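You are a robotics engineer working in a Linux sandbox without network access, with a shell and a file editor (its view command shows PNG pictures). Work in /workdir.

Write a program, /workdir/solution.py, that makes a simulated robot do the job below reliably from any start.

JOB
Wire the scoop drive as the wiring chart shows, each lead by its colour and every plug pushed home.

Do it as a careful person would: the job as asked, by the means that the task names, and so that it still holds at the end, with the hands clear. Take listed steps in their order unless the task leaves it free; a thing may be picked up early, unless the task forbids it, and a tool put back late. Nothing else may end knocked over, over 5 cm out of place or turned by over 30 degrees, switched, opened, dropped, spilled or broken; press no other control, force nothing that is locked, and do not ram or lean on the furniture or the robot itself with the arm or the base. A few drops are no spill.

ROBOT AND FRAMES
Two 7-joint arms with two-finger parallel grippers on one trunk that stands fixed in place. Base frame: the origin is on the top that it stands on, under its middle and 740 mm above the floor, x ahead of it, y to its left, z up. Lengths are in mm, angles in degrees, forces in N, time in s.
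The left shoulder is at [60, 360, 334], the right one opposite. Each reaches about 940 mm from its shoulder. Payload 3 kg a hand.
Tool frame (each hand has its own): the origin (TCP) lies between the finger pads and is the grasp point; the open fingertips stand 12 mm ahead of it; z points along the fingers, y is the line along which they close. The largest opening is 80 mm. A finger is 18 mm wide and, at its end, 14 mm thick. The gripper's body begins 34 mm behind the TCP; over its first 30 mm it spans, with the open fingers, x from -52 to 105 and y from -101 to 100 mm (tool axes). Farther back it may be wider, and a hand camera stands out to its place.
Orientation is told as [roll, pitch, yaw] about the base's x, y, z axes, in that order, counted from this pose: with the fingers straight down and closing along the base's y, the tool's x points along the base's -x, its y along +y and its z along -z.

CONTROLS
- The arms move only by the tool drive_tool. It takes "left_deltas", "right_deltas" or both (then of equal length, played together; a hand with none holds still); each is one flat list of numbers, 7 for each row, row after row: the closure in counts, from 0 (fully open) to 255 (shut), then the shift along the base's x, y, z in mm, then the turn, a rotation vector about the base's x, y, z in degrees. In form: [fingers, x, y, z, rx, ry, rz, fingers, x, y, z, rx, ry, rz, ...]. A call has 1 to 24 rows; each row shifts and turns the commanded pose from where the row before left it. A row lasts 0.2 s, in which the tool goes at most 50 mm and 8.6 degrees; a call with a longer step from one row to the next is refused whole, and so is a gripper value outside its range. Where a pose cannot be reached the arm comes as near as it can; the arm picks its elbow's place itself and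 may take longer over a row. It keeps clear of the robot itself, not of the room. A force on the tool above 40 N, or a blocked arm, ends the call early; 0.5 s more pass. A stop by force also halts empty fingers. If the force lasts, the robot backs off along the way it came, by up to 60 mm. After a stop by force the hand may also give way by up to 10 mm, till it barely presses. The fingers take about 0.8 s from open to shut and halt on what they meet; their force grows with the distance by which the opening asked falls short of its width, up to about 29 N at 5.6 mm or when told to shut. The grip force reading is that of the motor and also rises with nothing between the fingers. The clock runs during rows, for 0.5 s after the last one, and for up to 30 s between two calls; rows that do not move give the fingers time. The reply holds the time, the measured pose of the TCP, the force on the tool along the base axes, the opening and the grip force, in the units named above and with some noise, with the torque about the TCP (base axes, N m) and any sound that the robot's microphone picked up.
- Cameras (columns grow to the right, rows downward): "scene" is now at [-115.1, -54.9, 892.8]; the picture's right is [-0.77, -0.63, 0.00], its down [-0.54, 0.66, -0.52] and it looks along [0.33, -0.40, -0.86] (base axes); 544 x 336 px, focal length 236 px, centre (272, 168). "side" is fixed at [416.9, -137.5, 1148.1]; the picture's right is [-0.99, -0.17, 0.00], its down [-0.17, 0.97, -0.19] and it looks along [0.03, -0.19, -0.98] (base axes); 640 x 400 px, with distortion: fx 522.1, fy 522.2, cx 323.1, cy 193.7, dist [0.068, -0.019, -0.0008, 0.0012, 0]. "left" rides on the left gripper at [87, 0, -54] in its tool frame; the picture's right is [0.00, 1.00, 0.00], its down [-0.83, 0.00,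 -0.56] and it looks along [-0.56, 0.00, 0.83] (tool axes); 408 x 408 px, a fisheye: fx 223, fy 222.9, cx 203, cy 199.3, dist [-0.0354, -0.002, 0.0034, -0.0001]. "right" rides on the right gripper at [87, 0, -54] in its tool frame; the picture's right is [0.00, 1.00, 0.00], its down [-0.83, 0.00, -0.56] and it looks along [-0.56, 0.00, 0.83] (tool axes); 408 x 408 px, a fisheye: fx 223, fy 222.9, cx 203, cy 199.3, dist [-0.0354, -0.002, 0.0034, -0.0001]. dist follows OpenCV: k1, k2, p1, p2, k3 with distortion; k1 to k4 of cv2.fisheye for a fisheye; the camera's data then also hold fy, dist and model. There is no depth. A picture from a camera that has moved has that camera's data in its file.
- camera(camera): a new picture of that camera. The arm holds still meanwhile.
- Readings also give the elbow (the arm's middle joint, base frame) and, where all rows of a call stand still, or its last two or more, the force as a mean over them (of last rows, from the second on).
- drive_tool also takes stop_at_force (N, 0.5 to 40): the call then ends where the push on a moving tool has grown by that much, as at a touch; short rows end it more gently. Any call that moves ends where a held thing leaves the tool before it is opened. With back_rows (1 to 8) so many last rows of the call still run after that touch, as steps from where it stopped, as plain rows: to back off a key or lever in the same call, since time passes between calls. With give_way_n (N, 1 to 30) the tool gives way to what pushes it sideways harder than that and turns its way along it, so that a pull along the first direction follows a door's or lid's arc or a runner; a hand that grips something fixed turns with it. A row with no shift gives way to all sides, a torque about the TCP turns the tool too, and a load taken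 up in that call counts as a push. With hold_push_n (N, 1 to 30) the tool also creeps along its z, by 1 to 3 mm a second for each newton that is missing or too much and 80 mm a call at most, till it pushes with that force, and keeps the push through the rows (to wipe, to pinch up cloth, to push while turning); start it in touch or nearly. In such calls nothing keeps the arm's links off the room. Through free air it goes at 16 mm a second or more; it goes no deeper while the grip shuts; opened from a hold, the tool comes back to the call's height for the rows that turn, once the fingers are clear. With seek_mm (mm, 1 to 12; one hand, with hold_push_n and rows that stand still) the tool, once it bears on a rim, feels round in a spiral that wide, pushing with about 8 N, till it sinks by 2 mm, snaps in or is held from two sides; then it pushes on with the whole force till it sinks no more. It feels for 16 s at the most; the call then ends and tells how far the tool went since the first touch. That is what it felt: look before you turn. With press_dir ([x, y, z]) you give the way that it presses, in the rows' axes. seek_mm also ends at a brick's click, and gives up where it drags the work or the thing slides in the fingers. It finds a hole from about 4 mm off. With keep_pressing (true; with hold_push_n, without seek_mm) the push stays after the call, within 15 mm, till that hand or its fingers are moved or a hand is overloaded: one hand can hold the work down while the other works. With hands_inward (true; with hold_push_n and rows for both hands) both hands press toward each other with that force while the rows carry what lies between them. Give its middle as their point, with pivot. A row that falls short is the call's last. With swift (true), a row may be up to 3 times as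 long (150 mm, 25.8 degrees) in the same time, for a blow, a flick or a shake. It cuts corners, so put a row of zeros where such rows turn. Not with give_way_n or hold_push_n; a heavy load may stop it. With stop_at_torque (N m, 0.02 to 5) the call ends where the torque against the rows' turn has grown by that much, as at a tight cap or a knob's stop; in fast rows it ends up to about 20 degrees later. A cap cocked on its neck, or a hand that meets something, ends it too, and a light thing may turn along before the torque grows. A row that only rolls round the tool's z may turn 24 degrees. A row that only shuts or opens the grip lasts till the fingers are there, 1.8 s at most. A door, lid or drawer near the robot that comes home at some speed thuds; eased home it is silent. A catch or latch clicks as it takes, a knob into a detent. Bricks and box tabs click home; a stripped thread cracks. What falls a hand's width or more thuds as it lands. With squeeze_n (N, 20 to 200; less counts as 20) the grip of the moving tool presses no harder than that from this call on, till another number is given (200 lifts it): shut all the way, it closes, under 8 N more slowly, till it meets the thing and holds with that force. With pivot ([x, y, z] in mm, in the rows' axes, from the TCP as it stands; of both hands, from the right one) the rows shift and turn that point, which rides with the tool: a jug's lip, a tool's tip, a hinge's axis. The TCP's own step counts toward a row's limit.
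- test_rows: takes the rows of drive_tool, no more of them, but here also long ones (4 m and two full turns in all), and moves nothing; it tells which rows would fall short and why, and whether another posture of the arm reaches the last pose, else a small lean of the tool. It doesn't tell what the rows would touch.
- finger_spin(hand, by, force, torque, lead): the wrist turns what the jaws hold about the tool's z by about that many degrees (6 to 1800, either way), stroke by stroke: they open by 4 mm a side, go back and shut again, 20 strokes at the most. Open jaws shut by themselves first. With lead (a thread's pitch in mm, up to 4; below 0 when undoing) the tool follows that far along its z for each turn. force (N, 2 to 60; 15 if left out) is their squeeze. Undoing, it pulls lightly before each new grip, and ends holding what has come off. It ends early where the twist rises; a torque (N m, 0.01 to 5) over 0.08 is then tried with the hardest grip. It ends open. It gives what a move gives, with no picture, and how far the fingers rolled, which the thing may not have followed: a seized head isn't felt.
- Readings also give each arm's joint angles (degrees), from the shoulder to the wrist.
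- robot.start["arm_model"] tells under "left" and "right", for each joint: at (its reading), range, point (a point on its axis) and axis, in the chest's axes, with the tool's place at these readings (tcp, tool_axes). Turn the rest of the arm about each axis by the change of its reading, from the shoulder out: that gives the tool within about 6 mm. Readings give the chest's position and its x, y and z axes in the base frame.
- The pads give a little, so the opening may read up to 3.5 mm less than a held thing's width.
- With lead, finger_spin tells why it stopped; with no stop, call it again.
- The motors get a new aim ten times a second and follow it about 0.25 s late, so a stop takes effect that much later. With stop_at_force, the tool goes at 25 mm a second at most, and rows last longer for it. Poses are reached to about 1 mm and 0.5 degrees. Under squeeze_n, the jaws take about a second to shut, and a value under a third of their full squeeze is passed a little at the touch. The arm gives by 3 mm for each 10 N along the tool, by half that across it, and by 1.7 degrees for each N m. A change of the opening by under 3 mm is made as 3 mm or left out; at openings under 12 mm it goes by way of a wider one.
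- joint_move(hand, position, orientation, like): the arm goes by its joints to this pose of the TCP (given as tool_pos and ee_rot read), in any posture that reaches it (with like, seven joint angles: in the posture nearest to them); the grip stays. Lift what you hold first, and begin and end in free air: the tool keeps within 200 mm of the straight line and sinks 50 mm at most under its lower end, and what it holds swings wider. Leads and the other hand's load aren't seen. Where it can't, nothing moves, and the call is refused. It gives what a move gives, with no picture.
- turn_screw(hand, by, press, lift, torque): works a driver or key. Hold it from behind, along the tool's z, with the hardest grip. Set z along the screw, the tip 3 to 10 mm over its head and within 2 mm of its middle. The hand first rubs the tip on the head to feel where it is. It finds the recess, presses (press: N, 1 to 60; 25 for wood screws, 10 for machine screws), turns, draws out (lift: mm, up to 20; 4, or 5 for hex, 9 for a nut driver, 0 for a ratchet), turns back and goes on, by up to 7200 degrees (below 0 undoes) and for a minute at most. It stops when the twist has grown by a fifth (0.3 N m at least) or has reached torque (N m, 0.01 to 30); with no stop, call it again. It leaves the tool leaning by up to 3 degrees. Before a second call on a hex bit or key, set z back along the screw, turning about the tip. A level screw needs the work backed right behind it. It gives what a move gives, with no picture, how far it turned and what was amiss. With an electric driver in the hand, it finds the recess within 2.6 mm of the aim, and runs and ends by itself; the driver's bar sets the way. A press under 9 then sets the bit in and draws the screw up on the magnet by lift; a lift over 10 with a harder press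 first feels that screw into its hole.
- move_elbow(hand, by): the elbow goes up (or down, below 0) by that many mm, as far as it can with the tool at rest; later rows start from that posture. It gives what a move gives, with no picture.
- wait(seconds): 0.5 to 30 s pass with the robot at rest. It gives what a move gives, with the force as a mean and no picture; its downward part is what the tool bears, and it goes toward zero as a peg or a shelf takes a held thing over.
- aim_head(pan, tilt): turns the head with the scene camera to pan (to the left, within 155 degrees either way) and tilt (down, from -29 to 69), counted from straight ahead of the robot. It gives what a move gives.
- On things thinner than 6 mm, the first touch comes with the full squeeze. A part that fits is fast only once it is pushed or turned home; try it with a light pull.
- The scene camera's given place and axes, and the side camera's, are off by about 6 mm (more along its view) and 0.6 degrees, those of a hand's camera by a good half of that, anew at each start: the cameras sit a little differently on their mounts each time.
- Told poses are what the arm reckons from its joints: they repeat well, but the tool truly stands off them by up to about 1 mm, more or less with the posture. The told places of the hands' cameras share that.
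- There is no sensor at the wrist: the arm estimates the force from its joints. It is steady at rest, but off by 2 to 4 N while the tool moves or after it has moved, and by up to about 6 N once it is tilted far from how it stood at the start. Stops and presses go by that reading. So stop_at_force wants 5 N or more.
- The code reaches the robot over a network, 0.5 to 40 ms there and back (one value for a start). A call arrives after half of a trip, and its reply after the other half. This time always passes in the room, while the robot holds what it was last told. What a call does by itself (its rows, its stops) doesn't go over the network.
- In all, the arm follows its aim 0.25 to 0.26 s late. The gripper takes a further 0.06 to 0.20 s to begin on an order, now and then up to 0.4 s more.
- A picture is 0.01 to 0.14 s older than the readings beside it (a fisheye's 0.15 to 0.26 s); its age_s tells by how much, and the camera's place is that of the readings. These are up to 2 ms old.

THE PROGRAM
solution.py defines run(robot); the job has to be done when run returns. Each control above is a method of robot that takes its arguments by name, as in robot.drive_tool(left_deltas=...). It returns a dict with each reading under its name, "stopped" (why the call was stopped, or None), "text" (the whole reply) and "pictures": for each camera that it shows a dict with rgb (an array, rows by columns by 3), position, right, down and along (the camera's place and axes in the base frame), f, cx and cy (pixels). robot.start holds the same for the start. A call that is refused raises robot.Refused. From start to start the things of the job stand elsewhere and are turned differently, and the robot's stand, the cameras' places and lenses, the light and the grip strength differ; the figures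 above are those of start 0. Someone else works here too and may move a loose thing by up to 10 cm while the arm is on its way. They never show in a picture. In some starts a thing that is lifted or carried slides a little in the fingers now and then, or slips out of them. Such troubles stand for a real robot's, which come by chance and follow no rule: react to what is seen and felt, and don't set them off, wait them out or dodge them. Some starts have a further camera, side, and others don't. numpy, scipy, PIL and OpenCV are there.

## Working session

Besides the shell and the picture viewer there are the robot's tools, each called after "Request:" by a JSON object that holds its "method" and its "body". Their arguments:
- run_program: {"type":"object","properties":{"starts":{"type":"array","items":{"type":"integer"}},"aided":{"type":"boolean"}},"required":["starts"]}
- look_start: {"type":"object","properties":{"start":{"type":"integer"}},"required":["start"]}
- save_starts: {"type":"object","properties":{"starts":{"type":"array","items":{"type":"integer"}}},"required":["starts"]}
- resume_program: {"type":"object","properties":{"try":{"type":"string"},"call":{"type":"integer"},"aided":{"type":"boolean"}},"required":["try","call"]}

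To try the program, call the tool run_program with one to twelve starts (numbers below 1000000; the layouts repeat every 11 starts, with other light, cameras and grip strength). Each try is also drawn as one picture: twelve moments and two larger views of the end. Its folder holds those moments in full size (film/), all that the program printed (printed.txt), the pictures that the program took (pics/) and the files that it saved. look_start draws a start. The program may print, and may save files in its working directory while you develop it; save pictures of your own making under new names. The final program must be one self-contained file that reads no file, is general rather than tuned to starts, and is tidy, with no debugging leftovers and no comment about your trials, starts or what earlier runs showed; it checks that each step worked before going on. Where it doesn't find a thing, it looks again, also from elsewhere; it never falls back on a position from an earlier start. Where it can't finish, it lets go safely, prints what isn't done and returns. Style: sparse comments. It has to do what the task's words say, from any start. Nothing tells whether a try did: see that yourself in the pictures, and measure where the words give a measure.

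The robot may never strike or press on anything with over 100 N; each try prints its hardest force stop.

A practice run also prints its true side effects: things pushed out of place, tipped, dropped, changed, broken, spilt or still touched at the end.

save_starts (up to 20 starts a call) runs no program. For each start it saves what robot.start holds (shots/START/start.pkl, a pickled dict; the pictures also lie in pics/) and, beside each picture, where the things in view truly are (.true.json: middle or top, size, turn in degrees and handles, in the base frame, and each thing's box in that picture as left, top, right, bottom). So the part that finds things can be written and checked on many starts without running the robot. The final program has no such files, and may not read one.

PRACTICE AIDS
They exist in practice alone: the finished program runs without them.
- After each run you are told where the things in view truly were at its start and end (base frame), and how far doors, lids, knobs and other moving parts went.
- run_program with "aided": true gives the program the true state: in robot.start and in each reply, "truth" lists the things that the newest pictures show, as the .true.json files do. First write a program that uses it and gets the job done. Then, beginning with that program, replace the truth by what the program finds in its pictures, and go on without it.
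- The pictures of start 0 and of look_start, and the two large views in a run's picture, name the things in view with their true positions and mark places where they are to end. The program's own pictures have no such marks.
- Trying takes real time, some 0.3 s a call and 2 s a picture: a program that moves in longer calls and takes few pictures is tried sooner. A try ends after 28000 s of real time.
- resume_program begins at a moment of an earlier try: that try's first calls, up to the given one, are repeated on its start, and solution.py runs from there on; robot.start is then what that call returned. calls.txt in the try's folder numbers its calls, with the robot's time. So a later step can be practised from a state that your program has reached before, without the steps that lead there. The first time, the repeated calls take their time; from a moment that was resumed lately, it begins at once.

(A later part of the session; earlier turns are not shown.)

```bash
cd /workdir; cat src/d_arm.py src/e_plan.py
```

```text
# ---------------------------------------------------------------- arms

SHOULDERS = {"left": np.array([60.0, 360.0, 0.0]), "right": np.array([60.0, -360.0, 0.0])}
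# The wrist turns this far either way from a yaw that leads the arm's own bearing.
YAW_LEAD, YAW_RANGE = {"left": -45.0, "right": 45.0}, 164.0
MOST_SWING = {"left": 10.0, "right": 20.0}


def sounds(reply):
    return re.findall(r"\w+", " ".join(re.findall(r"heard:(.*)", reply.get("text", ""))))


class Arm:
    def __init__(self, robot, name):
        self.robot, self.name = robot, name
        self.mount = np.zeros(6)
        self.closure = 0.0
        self.heard = set()
        self.read(robot.start)

    def read(self, reply):
        self.pose = Pose(np.array(reply[f"{self.name}_tool_pos"], float),
                         turn("xyz", reply[f"{self.name}_ee_rot"]) @ TOOL_DOWN)
        self.opening = reply[f"{self.name}_opening"]
        self.joints = np.array(reply[f"{self.name}_joint angles"], float)
        self.reply = reply
        self.heard.update(sounds(reply))
        return reply

    def yaw(self, pose):
        return wrap(bearing(pose.axes[:, 1]) - 90.0, bearing(pose.pos - SHOULDERS[self.name]) + YAW_LEAD[self.name])

    def rows(self, poses, step, swing):
        """Rows through the poses; the hand turns by way of the middle of its range."""
        rows, last = [], self.pose
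        for goal in poses:
            start, yaws = last, (self.yaw(last), self.yaw(goal))
            first, final = (turn("z", -yaw) @ pose.axes for yaw, pose in zip(yaws, (start, goal)))
            tilt = Rotation.from_matrix(final @ first.T).as_rotvec(degrees=True)
            angle = abs(yaws[1] - yaws[0]) + np.linalg.norm(tilt)
            count = int(np.ceil(max(np.linalg.norm(goal.pos - start.pos) / step, angle / swing, 1)))
            for share in np.arange(1, count + 1) / count:
                axes = Rotation.from_rotvec(share * tilt, degrees=True).as_matrix() @ first
                now = Pose(start.pos + share * (goal.pos - start.pos),
                           turn("z", yaws[0] + share * (yaws[1] - yaws[0])) @ axes)
                spin = Rotation.from_matrix(now.axes @ last.axes.T).as_rotvec(degrees=True)
                rows.append([self.closure, *(now.pos - last.pos), *spin])
                last = now
        return rows

    def deltas(self, rows):
        return {f"{self.name}_deltas": [float(v) for row in rows for v in row]}

    def drive(self, rows, **options):
        reply = self.read(self.robot.drive_tool(**self.deltas(rows), **options))
        LOG(self.name, len(rows), options, self.pose.pos, reply[f"{self.name}_ee_rot"], self.opening,
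            reply[f"{self.name}_force"], self.joints.round(), reply["stopped"], notes(reply))
        return reply

    def still(self, count):
        return [[self.closure, 0, 0, 0, 0, 0, 0]] * count

    def move(self, *poses, step=45.0, rest=0, opening=None, **options):
        """Go through the poses; tells whether the hand has arrived at the last one."""
        if opening is not None:
            self.closure = 255.0 * (1 - opening / 80.0)
        rows = self.rows(poses, step, 8.4) + self.still(rest)
        for first in range(0, len(rows), 24):
            if self.drive(rows[first:first + 24], **options)["stopped"]:
                return False
        return not poses or self.is_at(poses[-1], 4.0)

    def is_at(self, pose, tolerance):
        angle = np.degrees(Rotation.from_matrix(pose.axes @ self.pose.axes.T).magnitude())
        return np.linalg.norm(pose.pos - self.pose.pos) < tolerance and angle < tolerance

    def reaches(self, *poses):
        try:
            text = self.robot.test_rows(**self.deltas(self.rows(poses, 300.0, 45.0)))["text"]
        except self.robot.Refused:
            return False
        LOG("test", poses[-1].pos, text[:200])
        return "every row is in reach" in text

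    def jump(self, pose):
        """Go by the joints, into the plain posture with the elbow straight above the arm's line."""
        azimuth = bearing(pose.pos - SHOULDERS[self.name])
        side = np.sign(YAW_LEAD[self.name])
        like = [side * azimuth, 0.0, 0.0, 115.0, 0.0, 65.0, side * (azimuth - self.yaw(pose))]
        angles = Rotation.from_matrix(pose.axes @ TOOL_DOWN).as_euler("xyz", degrees=True)
        try:
            self.read(self.robot.joint_move(hand=self.name, position=pose.pos.tolist(),
                                            orientation=angles.tolist(), like=[float(q) for q in like]))
        except self.robot.Refused as why:
            LOG("REFUSED", why)
            return False
        LOG("jump", self.name, self.pose.pos, self.joints.round(), self.reply["stopped"], notes(self.reply))
        return self.is_at(pose, 6.0)

    def straighten(self):
        """Undo the elbow's drift: swung out, it costs reach, and the left one comes down on the chart."""
        if abs(self.joints[2]) > MOST_SWING[self.name] or abs(self.joints[4]) > 45.0:
            self.jump(self.pose)

    def look(self):
        reply = self.robot.camera(camera=self.name)
        view = View(reply["pictures"][self.name], self.pose.pos, self.pose.axes, self.opening, self.mount)
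        SAVE(self, view, reply)
        return view


# ---------------------------------------------------------------- choosing moves

# From the middle of one plug to that of the other, and the slack that bows a lead before it pushes.
LEADS = {"red": (314.0, 15.0), "orange": (314.0, 15.0), "black": (366.0, 60.0),
         "green": (373.0, 60.0), "blue": (457.0, 100.0)}
# A lead that is plugged in at one end swings about a point before the socket, less what its bend takes.
BEND_GAP, BEND_LENGTH, LIFT_LENGTH = 120.0, 87.0, 15.0
# Outline of the gripper's body: ahead of the fingers (away from the camera) and to their left.
HAND_OUTLINE = np.vstack([box((-28, 28), (-101, 101), [0]), box((-105, 52), (-45, 45), [0])])
WRIST_LENGTH, WRIST_NEAREST, WRIST_FARTHEST = 210.0, 285.0, 785.0
OVER_CABLES, OVER_TABLE, UNDER_CABLES = 4.5, 2.0, 0.5
WEST_END, EAST_END, RAKE_WEST, RAKE_EAST = 300.0, 880.0, 270.0, 905.0
POOR_VALUE = -80.0
# Nearer to the modules than this, the gripper's body finds no room to take a plug.
SHADE = 95.0


@dataclass(frozen=True)
class Grip:
    """A plug held by its sides or farther back by its cable, the camera over tail or nose."""
    hand: str
    lean: float
    reverse: bool = False
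    back: float = 0.0
    reach: float = WRIST_FARTHEST

    def tool(self, colour, clearance=OVER_CABLES):
        """The tool's pose in the plug's frame, the fingertips that far above its underside."""
        sin, cos = np.sin(np.radians(self.lean)), np.cos(np.radians(self.lean))
        height = clearance + 12.0 * cos + 9.0 * abs(sin) - PLUG_SIZES[colour][1] / 2
        return Pose(np.array([-1.0 - self.back - 12.0 * sin, 0.0, height]),
                    frame(0.0, self.lean) @ turn("z", 180.0 * self.reverse) @ TOOL_DOWN)


RIGHT, LEFT = Grip("right", 12.0), Grip("left", 8.0, True)
GRIP_COSTS = {RIGHT: 0.0, Grip("right", -16.0, True): 2.0, Grip("right", 22.0): 8.0, LEFT: 25.0,
              Grip("right", 12.0, back=55.0): 30.0, Grip("right", -12.0, True, 55.0): 32.0}
# At full stretch the left forearm sinks to the height of the chart.
TOW_GRIPS = [Grip(hand, lean, back=55.0, reach=reach)
             for hand, reach in (("right", WRIST_FARTHEST), ("left", 745.0)) for lean in (10.0, -10.0)]


@dataclass(eq=False)
class Socket:
    colour: str
    pos: np.ndarray
    bend: np.ndarray
    twin: "Socket" = None
    filled: bool = False
    doubtful: bool = False
    mendings: int = 0

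    @property
    def grip(self):
        """The right arm's own base keeps it from the nearest sockets."""
        return LEFT if span(self.bend - SHOULDERS["right"]) < 240.0 else RIGHT

    @property
    def hold(self):
        """The grip on a plug that stands in this socket: as deep as the modules' tops allow."""
        return self.grip.tool(self.colour, OVER_CABLES if self.grip is LEFT else OVER_TABLE)

    @property
    def is_far(self):
        return span((self.pos + 2.0 * self.bend) / 3.0 - SHOULDERS["right"]) > WRIST_FARTHEST + 20.0

    @property
    def overshoot(self):
        """How far out of the right arm's ground the other plug would lie if this end went in first."""
        x = self.pos[0] + np.sign(self.twin.pos[0] - self.pos[0]) * (LEADS[self.colour][0] - BEND_LENGTH)
        return max(WEST_END - x, x - EAST_END, 0.0)

    @property
    def is_due(self):
        return self.twin.filled or self.overshoot <= self.twin.overshoot

    def unwound(self, yaw):
        """The plug's bearing, counted so that turning it to 90 leaves no loop in the lead."""
        return wrap(yaw, -20.0 if self.pos[0] > self.twin.pos[0] else 200.0)


def trail(plug, path):
    """Where a plug ends up while its lead's other end goes along a path of (place, length used up).

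    Also gives how far the lead was pushed or left slack, which makes the outcome unsure."""
    length, bow = LEADS[plug.colour]
    pos, yaw, pushed = plug.pos, plug.yaw, 0.0
    first_slack = max(length - path[0][1] - span(pos - path[0][0]), 0.0)
    for (start, used), (end, used_then) in zip(path, path[1:]):
        for share in np.linspace(0.1, 1.0, 10):
            away = pos - (start + share * (end - start))
            slack = length - used - share * (used_then - used) - span(away)
            pull, push = (-slack).clip(0), (slack - max(bow, first_slack)).clip(0)
            pos = pos + (push - pull)[..., None] * heading(bearing(away))
            yaw = yaw + wrap(bearing(away) - yaw) * (1 - np.exp(-pull / 40.0))
            pushed = pushed + push
    return pos, yaw, pushed + 0.5 * (slack - push - 30.0).clip(0)


def rake_stroke(row, plug, goal):
    """From and to which gap the fingers go to push the plug to the gap that is its goal."""
    gap = row.gap(plug.pos)
    way = np.sign(goal - gap)
    extent = abs(plug.pose.axes[:, :2].T @ row.inward) @ [20.0, PLUG_SIZES[plug.colour][0] / 2]
    return max(gap - way * (extent + 18.0), 17.0), goal - way * (extent + 6.0)


@dataclass
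class Move:
    value: float
    kind: str
    plug: Plug
    socket: Socket
    spot: np.ndarray
    yaw: float = 0.0
    grip: Grip = None
    other: Plug = None

    def is_like(self, move):
        return self.socket is move.socket and self.grip is move.grip and span(self.plug.pos - move.plug.pos) < 15.0


class Planner:
    """Weighs what can be done with a lead by how easily its plugs can be taken afterwards."""

    def __init__(self, plan, sockets):
        self.plan, self.row, self.sockets = plan, plan.row, sockets
        xs, gaps = np.meshgrid(np.arange(WEST_END, EAST_END, 12.0), np.arange(120.0, self.row.depth - 55.0, 12.0))
        self.spots = self.row.point(xs.ravel(), gaps.ravel())
        self.ends = {colour: self.find_ends(colour) for colour in dict.fromkeys(s.colour for s in sockets if not s.filled)}
        self.plugs = [plug for ends in self.ends.values() for plug, _ in ends]
        self.shaded = [p for p in self.plugs if RAKE_WEST < p.pos[0] < RAKE_EAST and self.row.gap(p.pos) < SHADE]
        self.pinned = [(plug, colour) for plug in self.plugs for colour in self.ends
                       if colour != plug.colour and plan.lies_over(colour, plug)]

    def margins(self, grip, pos, yaw):
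        """How clear the hand is of the modules there, and how far within its reach (mm)."""
        ahead, left, sin = heading(yaw), heading(yaw + 90.0), np.sin(np.radians(grip.lean))
        pos = pos - grip.back * ahead
        corners = np.array([pos + ((-x if grip.reverse else x) - 34.0 * sin) * ahead + y * left
                            for x, y, _ in HAND_OUTLINE])
        stretch = span(pos - WRIST_LENGTH * sin * ahead - SHOULDERS[grip.hand])
        twist = abs(yaw - self.middle_yaw(grip, pos))
        reach = np.min([stretch - WRIST_NEAREST, grip.reach - stretch, 2.0 * (YAW_RANGE - 6.0 - twist),
                        span(corners - SHOULDERS["right"]).min(0) - 120.0], 0)
        return self.row.gap(corners).min(0) - 5.0, reach

    def fits(self, grip, pos, yaw):
        return np.min(self.margins(grip, pos, yaw), 0) > 0

    def middle_yaw(self, grip, pos):
        """The plug's bearing at which the wrist is in the middle of its range."""
        return bearing(pos - SHOULDERS[grip.hand]) + YAW_LEAD[grip.hand] + 180.0 * grip.reverse

    def litter(self, colour, pos):
        return 100.0 * self.plan.read(self.plan.litter[colour], pos)

    def in_lane(self, colour, pos):
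        """Whether a plug there is in the way of one that has to be raked out of the shade."""
        lanes = [abs(pos[..., 0] - p.pos[0]) < 42.0 for p in self.shaded if p.colour != colour]
        return np.any(lanes, 0) & (self.row.gap(pos) < 175.0)

    def spoil(self, colour, pos):
        return self.litter(colour, pos) + 25.0 * self.in_lane(colour, pos) - self.safety(pos)

    def draped(self, colour, start, end):
        """How many plugs of other leads would come to lie under this one if it ran from start to end."""
        count, run = 0.0, (end - start)[:, :2]
        for plug in self.plugs:
            offset = (plug.pose.place([-15.0, 0.0, 0.0]) - start)[..., :2]
            share = ((offset * run).sum(1) / (span(run) ** 2 + 1.0)).clip(0, 1)
            count += ramp(span(offset - share[:, None] * run), 50.0, 20.0) * (plug.colour != colour)
        return count

    def safety(self, pos):
        """Falls below zero towards the table's edge."""
        room = self.row.depth - self.row.gap(pos)
        return 0.2 * (room - 100.0).clip(None, 0) + (room - 40.0).clip(None, 0)

    def blocks(self, colour, footprint):
        return self.plan.read(self.plan.obstacles[colour], footprint).max() > 0.8

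    def prospect(self, socket, pos, yaw):
        """How well a plug for this socket would lie there, 30 at best; the right hand can pass it on."""
        ease = -np.inf
        for grip in {socket.grip, RIGHT}:
            clear, reach = self.margins(grip, pos, socket.unwound(yaw))
            ease = np.maximum(ease, np.minimum(clear.clip(-15.0, 30.0), reach) - 30.0 * (grip is not socket.grip))
        return ease - self.spoil(socket.colour, pos)

    def tethered_yaw(self, socket, pos):
        """The bearing that a plug takes there while its lead's other end is in this socket."""
        outward = self.row.yaw - 180.0
        return outward + 1.5 * wrap(bearing(pos - socket.pos + 30.0 * self.row.inward) - outward)

    def tethered_spots(self, socket):
        """The worth of each spot, and the bearing there, for a plug whose lead is in the twin socket."""
        yaws = self.tethered_yaw(socket.twin, self.spots)
        strain = span(self.spots - socket.twin.bend) - LEADS[socket.colour][0] + BEND_LENGTH
        value = self.prospect(socket, self.spots, yaws) - (-strain - 25.0).clip(0)
        return np.where(strain < 8.0, value, -np.inf), yaws

    def find_ends(self, colour):
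        """The lead's plugs that lie in view, each with the socket on its own side."""
        free = [s for s in self.sockets if s.colour == colour and not s.filled]
        plugs = sorted(self.plan.plugs(colour, len(free)), key=lambda p: p.pos[0])
        if len(plugs) == 1 and len(free) == 2 and abs(plugs[0].yaw) < 90.0:
            free = free[1:]
        return list(zip(plugs, free))

    def insertion(self, plug, socket, other):
        """Plug this end in, by way of the spot that tows the other end to the best place."""
        yaw = socket.unwound(plug.yaw)
        if not socket.is_due or not self.fits(socket.grip, plug.pos, yaw):
            return None
        crossed = max(self.litter(plug.colour, plug.pos) - 3.0, 0.0)
        if socket.twin.filled:
            return Move(30.0 - crossed, "insert", plug, socket, plug.pos, yaw, socket.grip)
        spots = np.vstack([plug.pos, self.spots])
        yaws = np.clip(socket.unwound(bearing(spots - other.pos)), min(yaw, 90.0), max(yaw, 90.0))
        stops = [socket.twin, socket] if socket.is_far else [socket]
        pos, _, unsure = trail(other, [(plug.pos, LIFT_LENGTH), (spots, LIFT_LENGTH),
                                       *((stop.bend, BEND_LENGTH) for stop in stops)])
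        turned = self.tethered_yaw(socket, pos)
        value = self.prospect(socket.twin, pos, turned) - 0.4 * unsure - crossed
        value -= 0.02 * (span(spots - plug.pos) + span(spots - stops[0].bend) - span(plug.pos - stops[0].bend))
        value[1:][self.margins(socket.grip, spots, yaws)[1][1:] < 15.0] = -np.inf
        best = np.argmax(value)
        return Move(value[best], "insert", plug, socket, spots[best], yaws[best], socket.grip,
                    Plug(plug.colour, lying(plug.colour, pos[best], turned[best])))

    def relocation(self, plug, socket, other, grip, needless):
        """Lay this plug where it, or the one that it tows, is easier to take."""
        spots, yaw = self.spots, wrap(plug.yaw, self.middle_yaw(grip, plug.pos))
        if not self.fits(grip, plug.pos, yaw):
            return None
        if socket.twin.filled:
            (value, yaws), pos = self.tethered_spots(socket), socket.twin.bend
            value -= needless
        else:
            pos, turned, unsure = trail(other, [(plug.pos, 0.0), (spots, 0.0)])
            yaws = bearing(spots - pos)
            towed = self.prospect(socket.twin, pos, turned) - self.spoil(plug.colour, spots)
            laid = self.prospect(socket, spots, yaws) + self.safety(pos) - 10.0 - needless
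            value = np.maximum(towed if socket.twin.is_due else -np.inf, laid if socket.is_due else -np.inf)
            value -= 0.5 * unsure
        yaws = wrap(yaws, yaw)
        value[~self.fits(grip, spots, yaws) | (span(spots - plug.pos) < 25.0)] = -np.inf
        value -= 0.02 * span(spots - plug.pos)
        value -= (40.0 if self.pins(plug.colour) else 8.0) * self.draped(plug.colour, pos, spots)
        best = np.argmax(value)
        return Move(value[best] - 20.0 - GRIP_COSTS[grip], "relocate", plug, socket, spots[best], yaws[best], grip)

    def resting_place(self, socket, other=None):
        """Spot and bearing for a plug that would not go in, such that its lead stays on the table."""
        colour = socket.colour
        if socket.twin.filled:
            value, yaws = self.tethered_spots(socket)
        else:
            if other is None:
                yaw = bearing(socket.twin.pos - socket.pos)
                other = Plug(colour, lying(colour, socket.bend + (LEADS[colour][0] - BEND_LENGTH) * heading(yaw), yaw))
            pos, _, unsure = trail(other, [(socket.bend, BEND_LENGTH), (self.spots, 0.0)])
            yaws = bearing(self.spots - pos)
            value = self.prospect(socket, self.spots, yaws) + 2.0 * self.safety(pos) - 0.2 * unsure
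        yaws = socket.unwound(yaws)
        best = np.argmax(np.where(self.fits(socket.grip, self.spots, yaws), value, -np.inf))
        return self.spots[best], yaws[best]

    def is_hemmed(self, plug, grip):
        """Whether another lead's plug lies where the fingers would come down."""
        beside = (6.0 if grip.back else PLUG_SIZES[plug.colour][0] / 2) + np.arange(3.0, 22.0, 3.0)
        return self.blocks(plug.colour, plug.pose.place(box(np.arange(-10.0, 9.0, 3.0) - grip.back, [*beside, *-beside], [0])))

    def picks(self, plug, socket, other, grips=GRIP_COSTS):
        """The best of each kind of move that begins by taking this plug."""
        colour, moves = plug.colour, [self.insertion(plug, socket, other)]
        ready = self.fits(socket.grip, plug.pos, socket.unwound(plug.yaw)) and not self.is_hemmed(plug, socket.grip)
        needless = 45.0 * (ready and not self.in_lane(colour, plug.pos))
        for grip in grips:
            yaw = self.plan.cable(plug, grip.back)[1] if grip.back else plug.yaw
            moves.append(self.relocation(Plug(colour, lying(colour, plug.pos, yaw)), socket, other, grip, needless))
        moves = [move for move in moves if move and move.value > -np.inf]
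        for move in moves:
            held = move.plug.pose.place([-move.grip.back, 0.0, 0.0])
            move.value -= (1.5 if move.grip.back else 0.5) * self.litter(colour, held)
            move.value -= 100.0 * self.is_hemmed(move.plug, move.grip) + 40.0 * any(p is plug for p, _ in self.pinned)
        return moves

    def in_loop(self, x, gap):
        """Whether that spot is within the loop of a lead that is plugged in at both ends."""
        return gap < 160.0 and any(s.filled and s.twin.filled and s.pos[0] - 25.0 < x < s.twin.pos[0] + 25.0
                                   and s.pos[0] < s.twin.pos[0] for s in self.sockets)

    def rakings(self, plug, socket, other):
        """Push the plug square to the row, out of the modules' shade or the other leads' way."""
        gap, x = self.row.gap(plug.pos), plug.pos[0]
        beside = min((abs(s.pos[0] - x) for s in self.sockets if s.filled), default=np.inf)
        if not RAKE_WEST < x < RAKE_EAST or not 22.0 < gap < self.row.depth or (gap < 70.0 and beside < 45.0):
            return []
        moves = []
        for goal in np.arange(120.0, self.row.depth - 70.0, 12.0):
            spot, start = self.row.point(x, goal), rake_stroke(self.row, plug, goal)[0]
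            outward = np.sign(goal - gap)
            if abs(goal - gap) < 20.0 or (goal > 135.0 and outward > 0 and self.in_loop(x, start)):
                continue
            then = self.picks(Plug(plug.colour, lying(plug.colour, spot, plug.yaw)), socket, other, list(GRIP_COSTS)[:2])
            landing = self.row.point(x + np.arange(-18.0, 19.0, 3.0)[:, None], start + np.arange(-9.0, 10.0, 3.0))
            lane = self.row.point(x + np.arange(-24.0, 25.0, 6.0)[:, None], np.arange(gap, goal, 4.0 * outward))
            cost = 15.0 + 0.15 * abs(goal - gap) + 0.4 * self.litter(plug.colour, lane[4]).max()
            cost += (20.0 if gap < SHADE else 100.0) * self.blocks(plug.colour, lane)
            cost += 100.0 * (self.blocks(plug.colour, landing) or self.in_loop(x, start))
            if then:
                moves.append(Move(max(move.value for move in then) - cost, "rake", plug, socket, spot))
        return sorted(moves, key=lambda move: -move.value)[:1]

    def towings(self, colour):
        """For a lead with no plug to be had: drag it into the open by its cable."""
        points, bearings = self.plan.strands(colour)
        free = [s for s in self.sockets if s.colour == colour and not s.filled]
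        twin, moves = free[0].twin, []
        anchor = twin.pos if twin.filled else self.spots.mean(0)
        for grip, flip in product(TOW_GRIPS, (0.0, 180.0) if len(points) else ()):
            lost = max([plug.pos for plug, _ in self.ends[colour]] or points, key=lambda p: span(p - anchor))
            yaws = wrap(bearings + flip, self.middle_yaw(grip, points))
            ahead = grip.back * heading(yaws)
            cost = np.where(self.fits(grip, points + ahead, yaws), 1.5 * self.litter(colour, points), np.inf)
            k = np.argmin(cost + 0.1 * span(points - lost))
            used = LEADS[colour][0] - span(points[k] - lost) - (15.0 if self.ends[colour] else 60.0)
            pos, turned, _ = trail(Plug(colour, lying(colour, lost, bearing(lost - points[k]))),
                                   [(points[k], used), (self.spots, used)])
            value = np.max([self.prospect(s, pos, turned) for s in free], 0) - 0.02 * span(self.spots - points[k])
            taut = twin.filled & (span(self.spots - twin.bend) > span(points[k] - twin.bend))
            value[taut | ~self.fits(grip, self.spots + ahead[k], yaws[k]) | (span(self.spots - points[k]) < 40.0)] = -np.inf
            best = np.argmax(value)
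            haste = 0.0 if points[k, 0] < RAKE_WEST else POOR_VALUE - 30.0
            moves.append(Move(value[best] - cost[k] + haste, "relocate", Plug(colour, lying(colour, points[k] + ahead[k], yaws[k])),
                              free[0], self.spots[best] + ahead[k], yaws[k], grip))
        return [move for move in moves if move.value > -np.inf]

    def pins(self, colour):
        """Whether this lead lies on a plug whose turn comes before its own."""
        turns = sorted(self.ends, key=lambda name: not any(s.filled for s in self.sockets if s.colour == name))
        return any(over == colour and turns.index(plug.colour) < turns.index(colour) for plug, over in self.pinned)

    def is_urgent(self, move):
        return move.kind == "relocate" and (move.grip in TOW_GRIPS or self.pins(move.plug.colour))

    def buried(self, move):
        """How many plugs by the modules would be shut in by the lead that this move plugs in."""
        west, east = sorted((move.socket.pos[0], move.socket.twin.pos[0]))
        return sum(west - 45.0 < p.pos[0] < east + 45.0 for p in self.shaded
                   if move.kind == "insert" and p.colour != move.plug.colour)

    def makes_room(self, move):
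        before, after = self.in_lane(move.plug.colour, np.array([move.plug.pos, move.spot]))
        return move.kind == "relocate" and move.value > -25.0 and before and not after

    def frees(self, move):
        return move.kind == "rake" and any(plug is move.plug for plug in self.shaded)

    def moves(self, colour):
        ends = self.ends[colour]
        moves = []
        for plug, socket in ends:
            unseen = lying(colour, plug.pose.place([-LEADS[colour][0], 0.0, 0.0]), plug.yaw + 180.0)
            other = next((p for p, _ in ends if p is not plug), Plug(colour, unseen))
            moves += self.picks(plug, socket, other) + self.rakings(plug, socket, other)
        return moves
```

```bash
cd /workdir; cat src/f_job.py
```

```text
# ---------------------------------------------------------------- the job

SURVEY, TRAVEL, CARRY = 240.0, 110.0, 75.0
LEFT_HOME, LEFT_GATE = tool([450, 150, 480], 0), tool([300, -60, 420], -60)
RIGHT_WAY_OUT = tool([450, -450, 330], 0), tool([210, -730, 380], -68), tool([-170, -688, 400], -125)
# The round neck behind the body can be held with the hand rolled, which lengthens the reach.
NECK_AXES = frame(0.0, 10.0, -18.0) @ TOOL_DOWN
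NECK_GRIP = Pose(np.array([-24.0, 0.0, 0.0]) - 6.0 * NECK_AXES[:, 2], NECK_AXES)
# A plug that rests in a socket's mouth sags, and a push tips the hand, by these angles.
SAG, WRIST_GIVE = 4.5, {"left": 2.5, "right": 1.5}
ARM_GIVE = 0.2  # mm per newton
MOST_MOVES, MOST_TRIES = 50, 3


class Setback(Exception):
    """A step did not work; the leads are looked at again."""


class Job:
    def __init__(self, robot):
        self.left, self.right = Arm(robot, "left"), Arm(robot, "right")
        self.arm = self.right
        self.row, self.planner, self.sockets = None, None, []
        self.in_hand, self.way_back = None, None
        self.detours, self.setbacks = Counter(), []

    # ---- arms

    def go(self, *poses, **options):
        if not self.arm.move(*poses, **options):
            raise Setback(self.arm.reply["stopped"] or "the arm fell short")

    def rise(self, z=TRAVEL):
        if self.arm.pose.pos[2] < z - 2.0:
            self.arm.move(self.arm.pose.at_height(z))

    def lower(self, pose, tolerance):
        """Go down gently. The force reading jumps when the elbow swings, so a stop is tried again."""
        for _ in range(3):
            height = self.arm.pose.pos[2]
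            self.arm.move(pose, stop_at_force=12)
            if self.arm.is_at(pose, tolerance):
                return
            if height - self.arm.pose.pos[2] < 2.0:
                break
        self.arm.move(self.arm.pose.shifted(10.0 * UP))
        raise Setback("something is in the fingers' way")

    def view_from(self, pose, **options):
        self.rise()
        self.arm.move(pose, rest=2, **options)
        return self.arm.look()

    def calibrate_camera(self, pose):
        self.rise()
        self.arm.move(pose)
        views = []
        for opening in (80.0, 23.0):
            self.arm.move(rest=6, opening=opening)
            views.append(self.arm.look())
        return calibrate(views)

    def use(self, hand):
        """Only one arm works at a time; the other waits out of its way."""
        if hand == self.arm.name:
            return
        if hand == "left":
            self.rise(SURVEY)
            self.right.move(RIGHT_WAY_OUT[0])
            for pose in RIGHT_WAY_OUT[1:]:
                self.right.jump(pose) or self.right.move(pose)
            self.arm = self.left
            self.left.move(LEFT_GATE, tool(self.row.point(300, 110, SURVEY), -90, -10))
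            self.left.straighten()
            if not self.left.mount.any():
                self.calibrate_camera(tool(self.row.point(330, 120, 70), -90, -10))
        else:
            self.rise()
            self.left.move(tool(self.row.point(300, 60, 350), -60), LEFT_GATE, LEFT_HOME)
            self.left.straighten()
            self.arm = self.right
            for pose in RIGHT_WAY_OUT[1::-1]:
                self.right.jump(pose) or self.right.move(pose)

    # ---- looking

    def study(self):
        """Find the row of modules and its sockets, and read the chart."""
        self.left.move(self.left.pose.at_height(440), LEFT_HOME)
        for shift in (0.0, 30.0, -25.0):
            high = [self.view_from(tool([x + shift, -330, SURVEY], 90, -10, roll), opening=80.0)
                    for x, roll in ((780, 5), (550, 0), (380, 20))]
            row = find_row(high)
            low = [self.view_from(tool(row.point(x + shift, 70, 100), 90, 25, roll))
                   for x, roll in ((380, 20), (460, 0), (620, 0), (780, 0))]
            chart = read_chart(self.view_from(tool(row.point(500 + shift, 120, 270 - shift), 90, 38)), row)
            self.right.mount[:] = 0.0
            places = find_sockets(high + low, row, self.calibrate_camera(tool(row.point(600 + shift, 170, 70), 90, -10)))
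            LOG("STUDY", row, chart, places if places is None else places[:, [0, 2]].T, self.right.mount)
            if chart and places is not None:
                break
        else:
            return False
        row.depth = table_depth(high, row)
        self.row = row
        for colour, terminals in sorted(chart.items(), key=lambda item: item[1]):
            west, east = (Socket(colour, places[k], places[k] - BEND_GAP * row.inward) for k in terminals)
            west.twin, east.twin = east, west
            self.sockets += [west, east]
        return True

    def survey(self, effort):
        """Map the table; with more effort from lower down, then with the left hand too."""
        views = []
        if effort >= 2:
            self.use("left")
            views += [self.view_from(tool(self.row.point(x, 100, 220), -90, -10), opening=0.0) for x in (330, 230)]
        self.use("right")
        stations = ((740, SURVEY, 5), (430, SURVEY, 10)) if effort == 0 else \
            ((820, 170, -12), (680, 170, 0), (540, 170, 0), (400, 170, 20))
        for x, z, roll in stations:
            views.append(self.view_from(tool(self.row.point(x, 170, z), 90, -10, roll), opening=0.0))
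            if z == SURVEY:
                self.arm.straighten()
        self.planner = Planner(Plan(views, self.row), self.sockets)

    def popped(self):
        return "pop" in self.left.heard | self.right.heard

    def inspect(self):
        """Look at every socket; gives those whose plug is in but may not be home, and how far it stands out."""
        row, popped = self.row, self.popped()
        self.left.heard.clear()
        self.right.heard.clear()
        self.use("right")
        views = [self.view_from(tool(row.point(x, 60, TRAVEL), 90, 5, roll), opening=80.0)
                 for x, roll in ((380, 20), (460, 0), (620, 0), (780, 0))]
        shorts = {}
        for socket in self.sockets:
            near = sorted(views, key=lambda v: (not v.shows(socket.pos), span(v.place - socket.pos)))[:2]
            home = Pose(socket.pos - BODY_HALF * row.inward, frame(row.yaw))
            plug = fit_plug(near, socket.colour, home, IN_SOCKET, (1.5, 1.0, 0.4))
            empty = any(sight_socket(view, row, *socket.pos[::2]) is not None for view in near)
            LOG("  seen", socket.colour, "%.1f %.2f" % (row.gap(plug.pos) - BODY_HALF, plug.score), empty)
            if plug.score > (0.2 if socket.filled else 0.3):
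                shorts[socket] = row.gap(plug.pos) - BODY_HALF
            elif socket.filled and (empty or popped):
                socket.filled, socket.twin.doubtful = False, True
        usual = np.median([0.0, *shorts.values()])
        for socket, short in shorts.items():
            socket.doubtful |= not socket.filled or (short - usual > 4.5 and not socket.mendings)
        if popped and not any(s.doubtful for s in self.sockets):
            for socket in sorted(shorts, key=shorts.get)[-2:]:
                socket.doubtful = True
        for socket in self.sockets:
            socket.doubtful &= socket.filled or socket in shorts
        LOG("INSPECT", popped, [(s.colour[:3], int(s.filled), round(shorts.get(s, -99) - usual)) for s in self.sockets])
        return {s: max(shorts.get(s, usual) - usual, 0.0) for s in self.sockets if s.doubtful and s.mendings < 3}

    # ---- handling

    def look_closely(self, plug, hold, back):
        """Find the plug, or its cable that far behind it, again from just above."""
        self.go((plug.pose @ hold).at_height(TRAVEL), opening=PLUG_SIZES[plug.colour][0] + 18.0, rest=2)
        if self.arm is self.left:
            self.left.straighten()
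        view = self.arm.look()
        if back:
            seen = fit_cable(view, plug.colour, plug.pose.shifted(-back * heading(plug.yaw)))
            seen.pose = seen.pose.shifted(back * heading(seen.yaw))
        else:
            seen = fit_plug([view], plug.colour, plug.pose, steps=(1.5, 1.5, 0.6, 0.25))
        LOG("CLOSE", seen.pos - plug.pos, "%.0f %.2f lit %.1f" % (wrap(seen.yaw - plug.yaw), seen.score, self.planner.litter(plug.colour, plug.pos)), TRUTH(view, seen))
        if seen.score < 0.33:
            raise Setback("the plug is not where it was")
        return seen

    def pick(self, plug, grip):
        self.use(grip.hand)
        self.rise()
        colour, width = plug.colour, PLUG_SIZES[plug.colour][0]
        if grip.back:
            hold, opening, closed = grip.tool(colour, UNDER_CABLES), 20.0, (3.0, 4.0)
        else:
            bare = grip is not LEFT and self.planner.litter(colour, plug.pos) < 1.5
            hold, opening, closed = grip.tool(colour, OVER_TABLE if bare else OVER_CABLES), width + 8.0, (width - 1.0, 1.5)
        plug = self.look_closely(plug, hold, grip.back)
        self.go((plug.pose @ hold).shifted(22.0 * UP), opening=opening)
        self.lower(plug.pose @ hold, 3.0)
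        self.close_on(*closed)
        self.in_hand, self.way_back = hold.inverse(), (colour, plug.pos, plug.yaw)

    def level(self, colour):
        """A stiff cable can lift a plug's tail; a press on the table turns it level in the fingers."""
        z0 = self.arm.pose.pos[2]
        self.arm.drive(self.arm.still(7), hold_push_n=21.0, press_dir=(-UP).tolist())
        hold = self.in_hand.inverse()
        self.in_hand = hold.at_height(self.arm.pose.pos[2] - PLUG_SIZES[colour][1] / 2).inverse()
        LOG("LEVEL", "%.1f %.1f" % (z0 - self.arm.pose.pos[2], hold.pos[2] - self.in_hand.inverse().pos[2]))
        self.arm.move(self.arm.pose.shifted(30.0 * UP), step=15.0)

    def close_on(self, width, tolerance):
        self.arm.move(rest=5, opening=0.0)
        if abs(self.arm.opening - width) > tolerance:
            self.in_hand = None
            raise Setback("the fingers did not close on the plug")

    def holding(self, pose):
        """The tool's pose that brings the held plug to this one."""
        return pose @ self.in_hand.inverse()

    def carry(self, *poses, step=25.0, **options):
        opening = self.arm.opening
        arrived = self.arm.move(*poses, step=step, **options)
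        if self.arm.opening < opening - 4.5:
            self.in_hand = None
            raise Setback("the plug slipped out")
        if not arrived:
            raise Setback(self.arm.reply["stopped"] or "the arm fell short")

    def release(self):
        """Open just enough for a plug, but wide for a cable, which clings to the fingers."""
        opening = self.arm.opening
        self.arm.move(rest=3 if opening > 5.0 else 6, opening=min(opening + 9.0, 80.0) if opening > 5.0 else 50.0)
        self.in_hand = None

    def aside(self, pose):
        """The pose moved along the row, towards its middle."""
        return pose.shifted(np.clip(450.0 - pose.pos[0], -130.0, 130.0) * heading(self.row.yaw - 90))

    def lay_down(self, colour, spot, yaw):
        rest = self.holding(lying(colour, spot, yaw))
        path = [self.arm.pose.at_height(max(CARRY, self.arm.pose.pos[2])), rest.at_height(CARRY)]
        if self.arm is self.left and not self.arm.reaches(*path):
            path.insert(1, self.aside(path[0]))
        self.carry(*path, rest.shifted(16.0 * UP))
        self.arm.move(rest.shifted(1.5 * UP), stop_at_force=10)
        self.release()
        self.rise()

    def relocate(self, move):
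        self.pick(move.plug, move.grip)
        self.lay_down(move.plug.colour, move.spot, move.yaw)

    def rake(self, move):
        """Push the plug over the table with the fingertips."""
        self.use("right")
        row, x = self.row, move.plug.pos[0]
        start, end = rake_stroke(row, move.plug, row.gap(move.spot))
        roll = np.interp(x, (330.0, 420.0, 820.0, 900.0), (14.0, 0.0, 0.0, -18.0))
        opening = 10.0 if abs(roll) < 5.0 else 0.0
        tips = box((-9, 9), (-14 - opening / 2, 14 + opening / 2), [12])

        def fingers_at(gap):
            pose = tool(row.point(x, gap), 90, np.interp(gap, (44.0, 88.0), (26.0, 10.0)), roll)
            return pose.at_height(2.0 - pose.place(tips)[:, 2].min())

        self.rise()
        self.go(fingers_at(start).at_height(TRAVEL), fingers_at(start).shifted(25.0 * UP), opening=opening)
        self.lower(fingers_at(start), 6.0)
        self.go(*(fingers_at(g) for g in np.linspace(start, end, 2 + int(abs(end - start) / 9.0))[1:]))
        self.arm.move(fingers_at(end + 6.0 * np.sign(start - end)).shifted(20.0 * UP))
        self.arm.move(rest=2, opening=30.0)

    # ---- plugging in

    def seat(self, socket, short=0.0, roll=0.0, pitch=0.0):
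        """The tool's pose with the held plug that far short of home."""
        axes = frame(self.row.yaw, pitch, roll)
        return self.holding(Pose(socket.pos - (BODY_HALF + short) * axes[:, 0], axes))

    def short_of_home(self):
        return self.row.gap((self.arm.pose @ self.in_hand).pos) - BODY_HALF

    def way_along(self, socket, choices):
        """The path along the faces and then down for the first (short, roll, pitch) in reach, and its angles."""
        for short, *angles in choices:
            near = self.seat(socket, short, *angles)
            path = self.aside(near).at_height(TRAVEL), near.at_height(TRAVEL), near.shifted(20.0 * UP), near
            if self.arm.reaches(*path):
                return path, angles
        raise Setback("the socket is out of reach")

    def approach(self, socket):
        """Bring the nose before the socket; gives the plug's roll and pitch there."""
        nose, angles = PLUG_SIZES[socket.colour][2], (0.0, WRIST_GIVE[socket.grip.hand])
        path = self.seat(socket, 80.0).at_height(CARRY), self.seat(socket, nose + 16.0, *angles)
        if socket.grip is LEFT and not self.arm.reaches(*path):
            path, angles = self.way_along(socket, [(nose + 14, *angles), (nose + 7, *angles), (nose + 6, 12, 1),
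                                                   (nose + 5, 20, 0), (nose + 4, 20, 0), (nose + 4, 26, 0)])
        self.carry(*path[:-1])
        self.carry(path[-1], step=12.0, rest=1)
        LOG("ANGLES" if angles[0] else "angles", angles)
        return angles

    def push(self, force, **options):
        """Push the held plug straight at the socket; tells whether it snapped in."""
        reply = self.arm.drive(self.arm.still(10), hold_push_n=force, press_dir=self.row.inward.tolist(), **options)
        LOG("PUSH", force, options.get("seek_mm"), "%.1f" % self.short_of_home(), notes(reply)[:110])
        if not options and not reply["stopped"]:
            self.arm.move(self.arm.pose.shifted(-ARM_GIVE * force * self.row.inward))
        return "snap" in sounds(reply)

    def back_out(self, socket, room=4.0):
        way = self.short_of_home() - PLUG_SIZES[socket.colour][2] - room
        clear = self.arm.pose.shifted(way * self.row.inward)
        for _ in range(2):
            if self.arm.move(clear, step=6.0):
                break
        self.carry(clear, step=6.0)

    def regrip(self, socket, roll):
        """Let go of a plug that sticks askew in the socket's mouth, take it again as it sags, and level it."""
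        short = max(self.short_of_home() + 1.0, 5.0)
        self.arm.move(rest=4, opening=self.arm.opening + 5.0)
        self.in_hand = socket.hold.inverse()
        self.arm.move(self.seat(socket, short, roll, SAG))
        self.close_on(PLUG_SIZES[socket.colour][0], 3.0)
        self.arm.move(self.seat(socket, short + 0.5, roll), rest=2)

    def square_up(self, roll, pitch):
        """A hand that the search has turned aside wedges the plug just short of home."""
        held = self.arm.pose @ self.in_hand
        if abs(wrap(bearing(held.axes[:, 0]) - self.row.yaw)) > 1.2:
            self.arm.move(self.holding(Pose(held.pos, frame(self.row.yaw, pitch, roll))))
            self.push(24.0)

    def feel_in(self, socket, roll, pitch):
        nose = PLUG_SIZES[socket.colour][2]
        for search in (4, 8):
            self.carry(self.seat(socket, nose + 3.0, roll, pitch), step=12.0)
            if self.push(26.0, seek_mm=search):
                return self.square_up(roll, pitch)
            if self.arm.reply["stopped"] and self.short_of_home() < nose - 3.5:
                self.regrip(socket, roll)
                if self.push(30.0):
                    return
            self.back_out(socket)
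        raise Setback("the plug did not click home")

    def peck_in(self, socket, aim):
        """Try straight thrusts round the aim: a plug that is held by its neck turns if it is dragged."""
        nose = PLUG_SIZES[socket.colour][2]
        for across, up in ((0, 0), (1.5, 0), (-1.5, 0), (0, 1.8), (0, -1.8), (2, 1.8), (-2, 1.8), (2, -1.8), (-2, -1.8)):
            offset = aim - socket.pos + across * heading(self.row.yaw - 90) + up * UP
            self.carry(self.seat(socket, nose + 4.0).shifted(offset), step=8.0, rest=1)
            self.arm.move(self.seat(socket, nose - 6.0).shifted(offset), step=2.0, stop_at_force=7)
            LOG("PECK", self.arm.pose.pos - self.seat(socket).pos)
            if self.short_of_home() < nose - 1.0 and self.push(24.0):
                return
            self.back_out(socket)
        raise Setback("the plug did not click home")

    def take_by_neck(self, socket):
        """For a socket at the end of the reach: rest the plug in its twin, grip anew and bring it over."""
        arm, row, rest, nose = self.arm, self.row, socket.twin, PLUG_SIZES[socket.colour][2]
        if rest.filled:
            raise Setback("the socket is out of reach")
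        self.approach(rest)
        self.carry(self.seat(rest, nose + 3.0), step=12.0)
        self.push(8.0, seek_mm=4)
        resting = Pose((arm.pose @ self.in_hand).pos, frame(row.yaw))
        if self.short_of_home() > nose - 5.0:
            raise Setback("the plug did not go in")
        arm.move(rest=4, opening=arm.opening + 13.0)
        self.in_hand = None
        self.go(arm.pose.shifted(-21.0 * row.inward), resting @ NECK_GRIP, step=10.0)
        self.close_on(6.5, 2.5)
        self.in_hand = NECK_GRIP.inverse()
        self.back_out(rest, room=26.0)
        aim = socket.pos + resting.pos + row.gap(resting.pos) * row.inward - rest.pos
        first = sight_socket(arm.look(), row, *rest.pos[::2], bare=0.0)
        self.carry(self.seat(rest, 70.0).at_height(CARRY), self.seat(socket, 70.0).at_height(CARRY),
                   self.seat(socket, nose + 26.0), rest=2)
        second = sight_socket(arm.look(), row, *socket.pos[::2], bare=0.0)
        if first is not None and second is not None:
            aim += (second - socket.pos) - (first - rest.pos)
        LOG("NECK", resting.pos, first, second, aim)
        return aim

    def leave_seated(self, socket):
        socket.filled, socket.doubtful = True, False
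        self.release()
        self.arm.move(self.arm.pose.shifted(30.0 * UP - 10.0 * self.row.inward))

    def is_in_reach(self, socket):
        """Whether the held plug can be brought home, if need be after a change of the arm's posture."""
        path = self.seat(socket, 80.0).at_height(CARRY), self.seat(socket, -3.0)
        if self.arm.reaches(*path):
            return True
        self.carry(self.seat(socket.twin, 90.0).at_height(TRAVEL))
        self.arm.straighten()
        return self.arm.reaches(*path)

    def insert(self, move):
        socket, colour = move.socket, move.socket.colour
        self.pick(move.plug, move.grip)
        self.level(colour)
        self.carry(self.arm.pose.at_height(CARRY), self.holding(lying(colour, move.spot, move.yaw)).at_height(CARRY))
        self.way_back = (colour, *self.planner.resting_place(socket, move.other))
        if socket.grip is LEFT or self.is_in_reach(socket):
            self.feel_in(socket, *self.approach(socket))
        else:
            self.peck_in(socket, self.take_by_neck(socket))
        self.leave_seated(socket)

    def reseat(self, socket, short):
        """Take hold of a plug that stands in its socket and push it home, drawing it first if need be."""
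        colour, width = socket.colour, PLUG_SIZES[socket.colour][0]
        hold = NECK_GRIP if socket.is_far else socket.hold
        self.use(socket.grip.hand)
        self.rise()
        self.in_hand = hold.inverse()
        try:
            path, angles = self.way_along(socket, [(short, roll, 0) for roll in (0, 12, 20, 26)])
        finally:
            self.in_hand = None
        self.go(*path[:-1], opening=width + 14.0)
        self.lower(path[-1], 3.0)
        self.close_on(*((6.5, 2.5) if socket.is_far else (width, 4.0)))
        self.in_hand = hold.inverse()
        self.way_back = (colour, *self.planner.resting_place(socket))
        if not self.push(28.0) and not (socket.filled and socket.is_far):
            socket.filled = False
            self.back_out(socket)
            self.peck_in(socket, socket.pos) if socket.is_far else self.feel_in(socket, *angles)
        self.leave_seated(socket)

    # ---- the whole

    def let_go(self):
        """After a setback: lay down what is still held and get clear."""
        try:
            if self.in_hand is not None:
                if self.row.gap(self.arm.pose.pos) < 35.0 and self.arm.pose.pos[2] < CARRY - 5.0:
                    self.arm.move(self.arm.pose.shifted(-15.0 * self.row.inward), step=6.0)
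                self.rise()
                self.lay_down(*self.way_back)
        except Setback as why:
            LOG("SETBACK in let_go", why)
            if self.in_hand is not None:
                self.arm.move(self.arm.pose.at_height(25.0), stop_at_force=10)
        if self.arm.pose.pos[2] < TRAVEL - 2.0 or self.in_hand is not None:
            self.release()
        self.rise()

    def worth_trying(self, moves):
        for move in moves:
            tries = sum(move.is_like(failed) for failed in self.setbacks)
            move.value += 10.0 * self.detours[move.plug.colour] * (move.kind == "insert") - 40.0 * tries
            if tries < MOST_TRIES:
                yield move

    def choose(self):
        """Shut no plug in; free what is stuck; finish a lead that is begun; make room; else take the next."""
        planner, options = self.planner, []
        for order, colour in enumerate(planner.ends):
            moves = list(self.worth_trying(planner.moves(colour))) or list(self.worth_trying(planner.towings(colour)))
            LOG("  ", colour, [(m.kind[:3], m.plug.pos[0].round().item(), round(m.value)) for m in moves])
            for place, move in enumerate(sorted(moves, key=lambda move: -move.value)):
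                urgent = planner.is_urgent(move) and self.detours[colour] < 4
                if place == 0 or urgent or planner.makes_room(move) or planner.frees(move):
                    rank = (self.detours[colour] // 6 + (move.value < POOR_VALUE), planner.buried(move), not urgent,
                            not move.socket.twin.filled, not planner.makes_room(move), order, place)
                    options.append((rank, move))
        return min(options)[1] if options else None

    def attempt(self, action, *arguments):
        """Gives what went wrong, or None."""
        try:
            action(*arguments)
        except Setback as why:
            LOG("SETBACK", why, self.arm.pose.pos, self.arm.opening, self.arm.joints.round())
            self.let_go()
            return str(why)
        return None

    def mend(self):
        """Check the sockets and push home what stands out, till nothing more is found."""
        while doubtful := self.inspect():
            for socket, short in doubtful.items():
                LOG("RESEAT", socket.colour, socket.pos[0].round(), short)
                socket.mendings += 1
                self.attempt(self.reseat, socket, short)
                self.arm.heard.clear()

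    def wire(self):
        effort = 0
        for _ in range(MOST_MOVES):
            if effort or self.popped() or all(s.filled for s in self.sockets):
                self.mend()
                if all(s.filled for s in self.sockets):
                    return
            self.survey(effort)
            move = self.choose()
            if move is None:
                effort += 1
                if effort > 2:
                    return
                continue
            effort, colour = 0, move.plug.colour
            LOG("MOVE", move.kind, colour, "(%.0f,%.0f,%.0f)" % (move.plug.pos[0], self.row.gap(move.plug.pos), move.plug.yaw), move.grip and move.grip.hand + "R" * move.grip.reverse + "F" * (move.grip.lean > 20) + "C" * (move.grip.back > 0), "s%.0f via (%.0f,%.0f,%.0f) v%.0f" % (move.socket.pos[0], move.spot[0], self.row.gap(move.spot), move.yaw, move.value), move.other and "-> (%.0f,%.0f,%.0f)" % (move.other.pos[0], self.row.gap(move.other.pos), move.other.yaw))
            trouble = self.attempt(getattr(self, move.kind), move)
            self.detours[colour] = 0 if not trouble and move.kind == "insert" else self.detours[colour] + 1
            if trouble:
                self.setbacks += [move] * (MOST_TRIES if "blocked" in trouble else 1)
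        self.mend()


def run(robot):
    job = Job(robot)
    if not job.study():
        print("Not done: the sockets or the wiring chart could not be made out.")
        return
    job.wire()
    job.use("right")
    job.rise(SURVEY)
    missing = [s.colour for s in job.sockets if s.doubtful or not s.filled]
    LOG("END", missing, notes(job.arm.reply))
    if missing:
        print("Not done: plugs that are not home:", ", ".join(missing))
```

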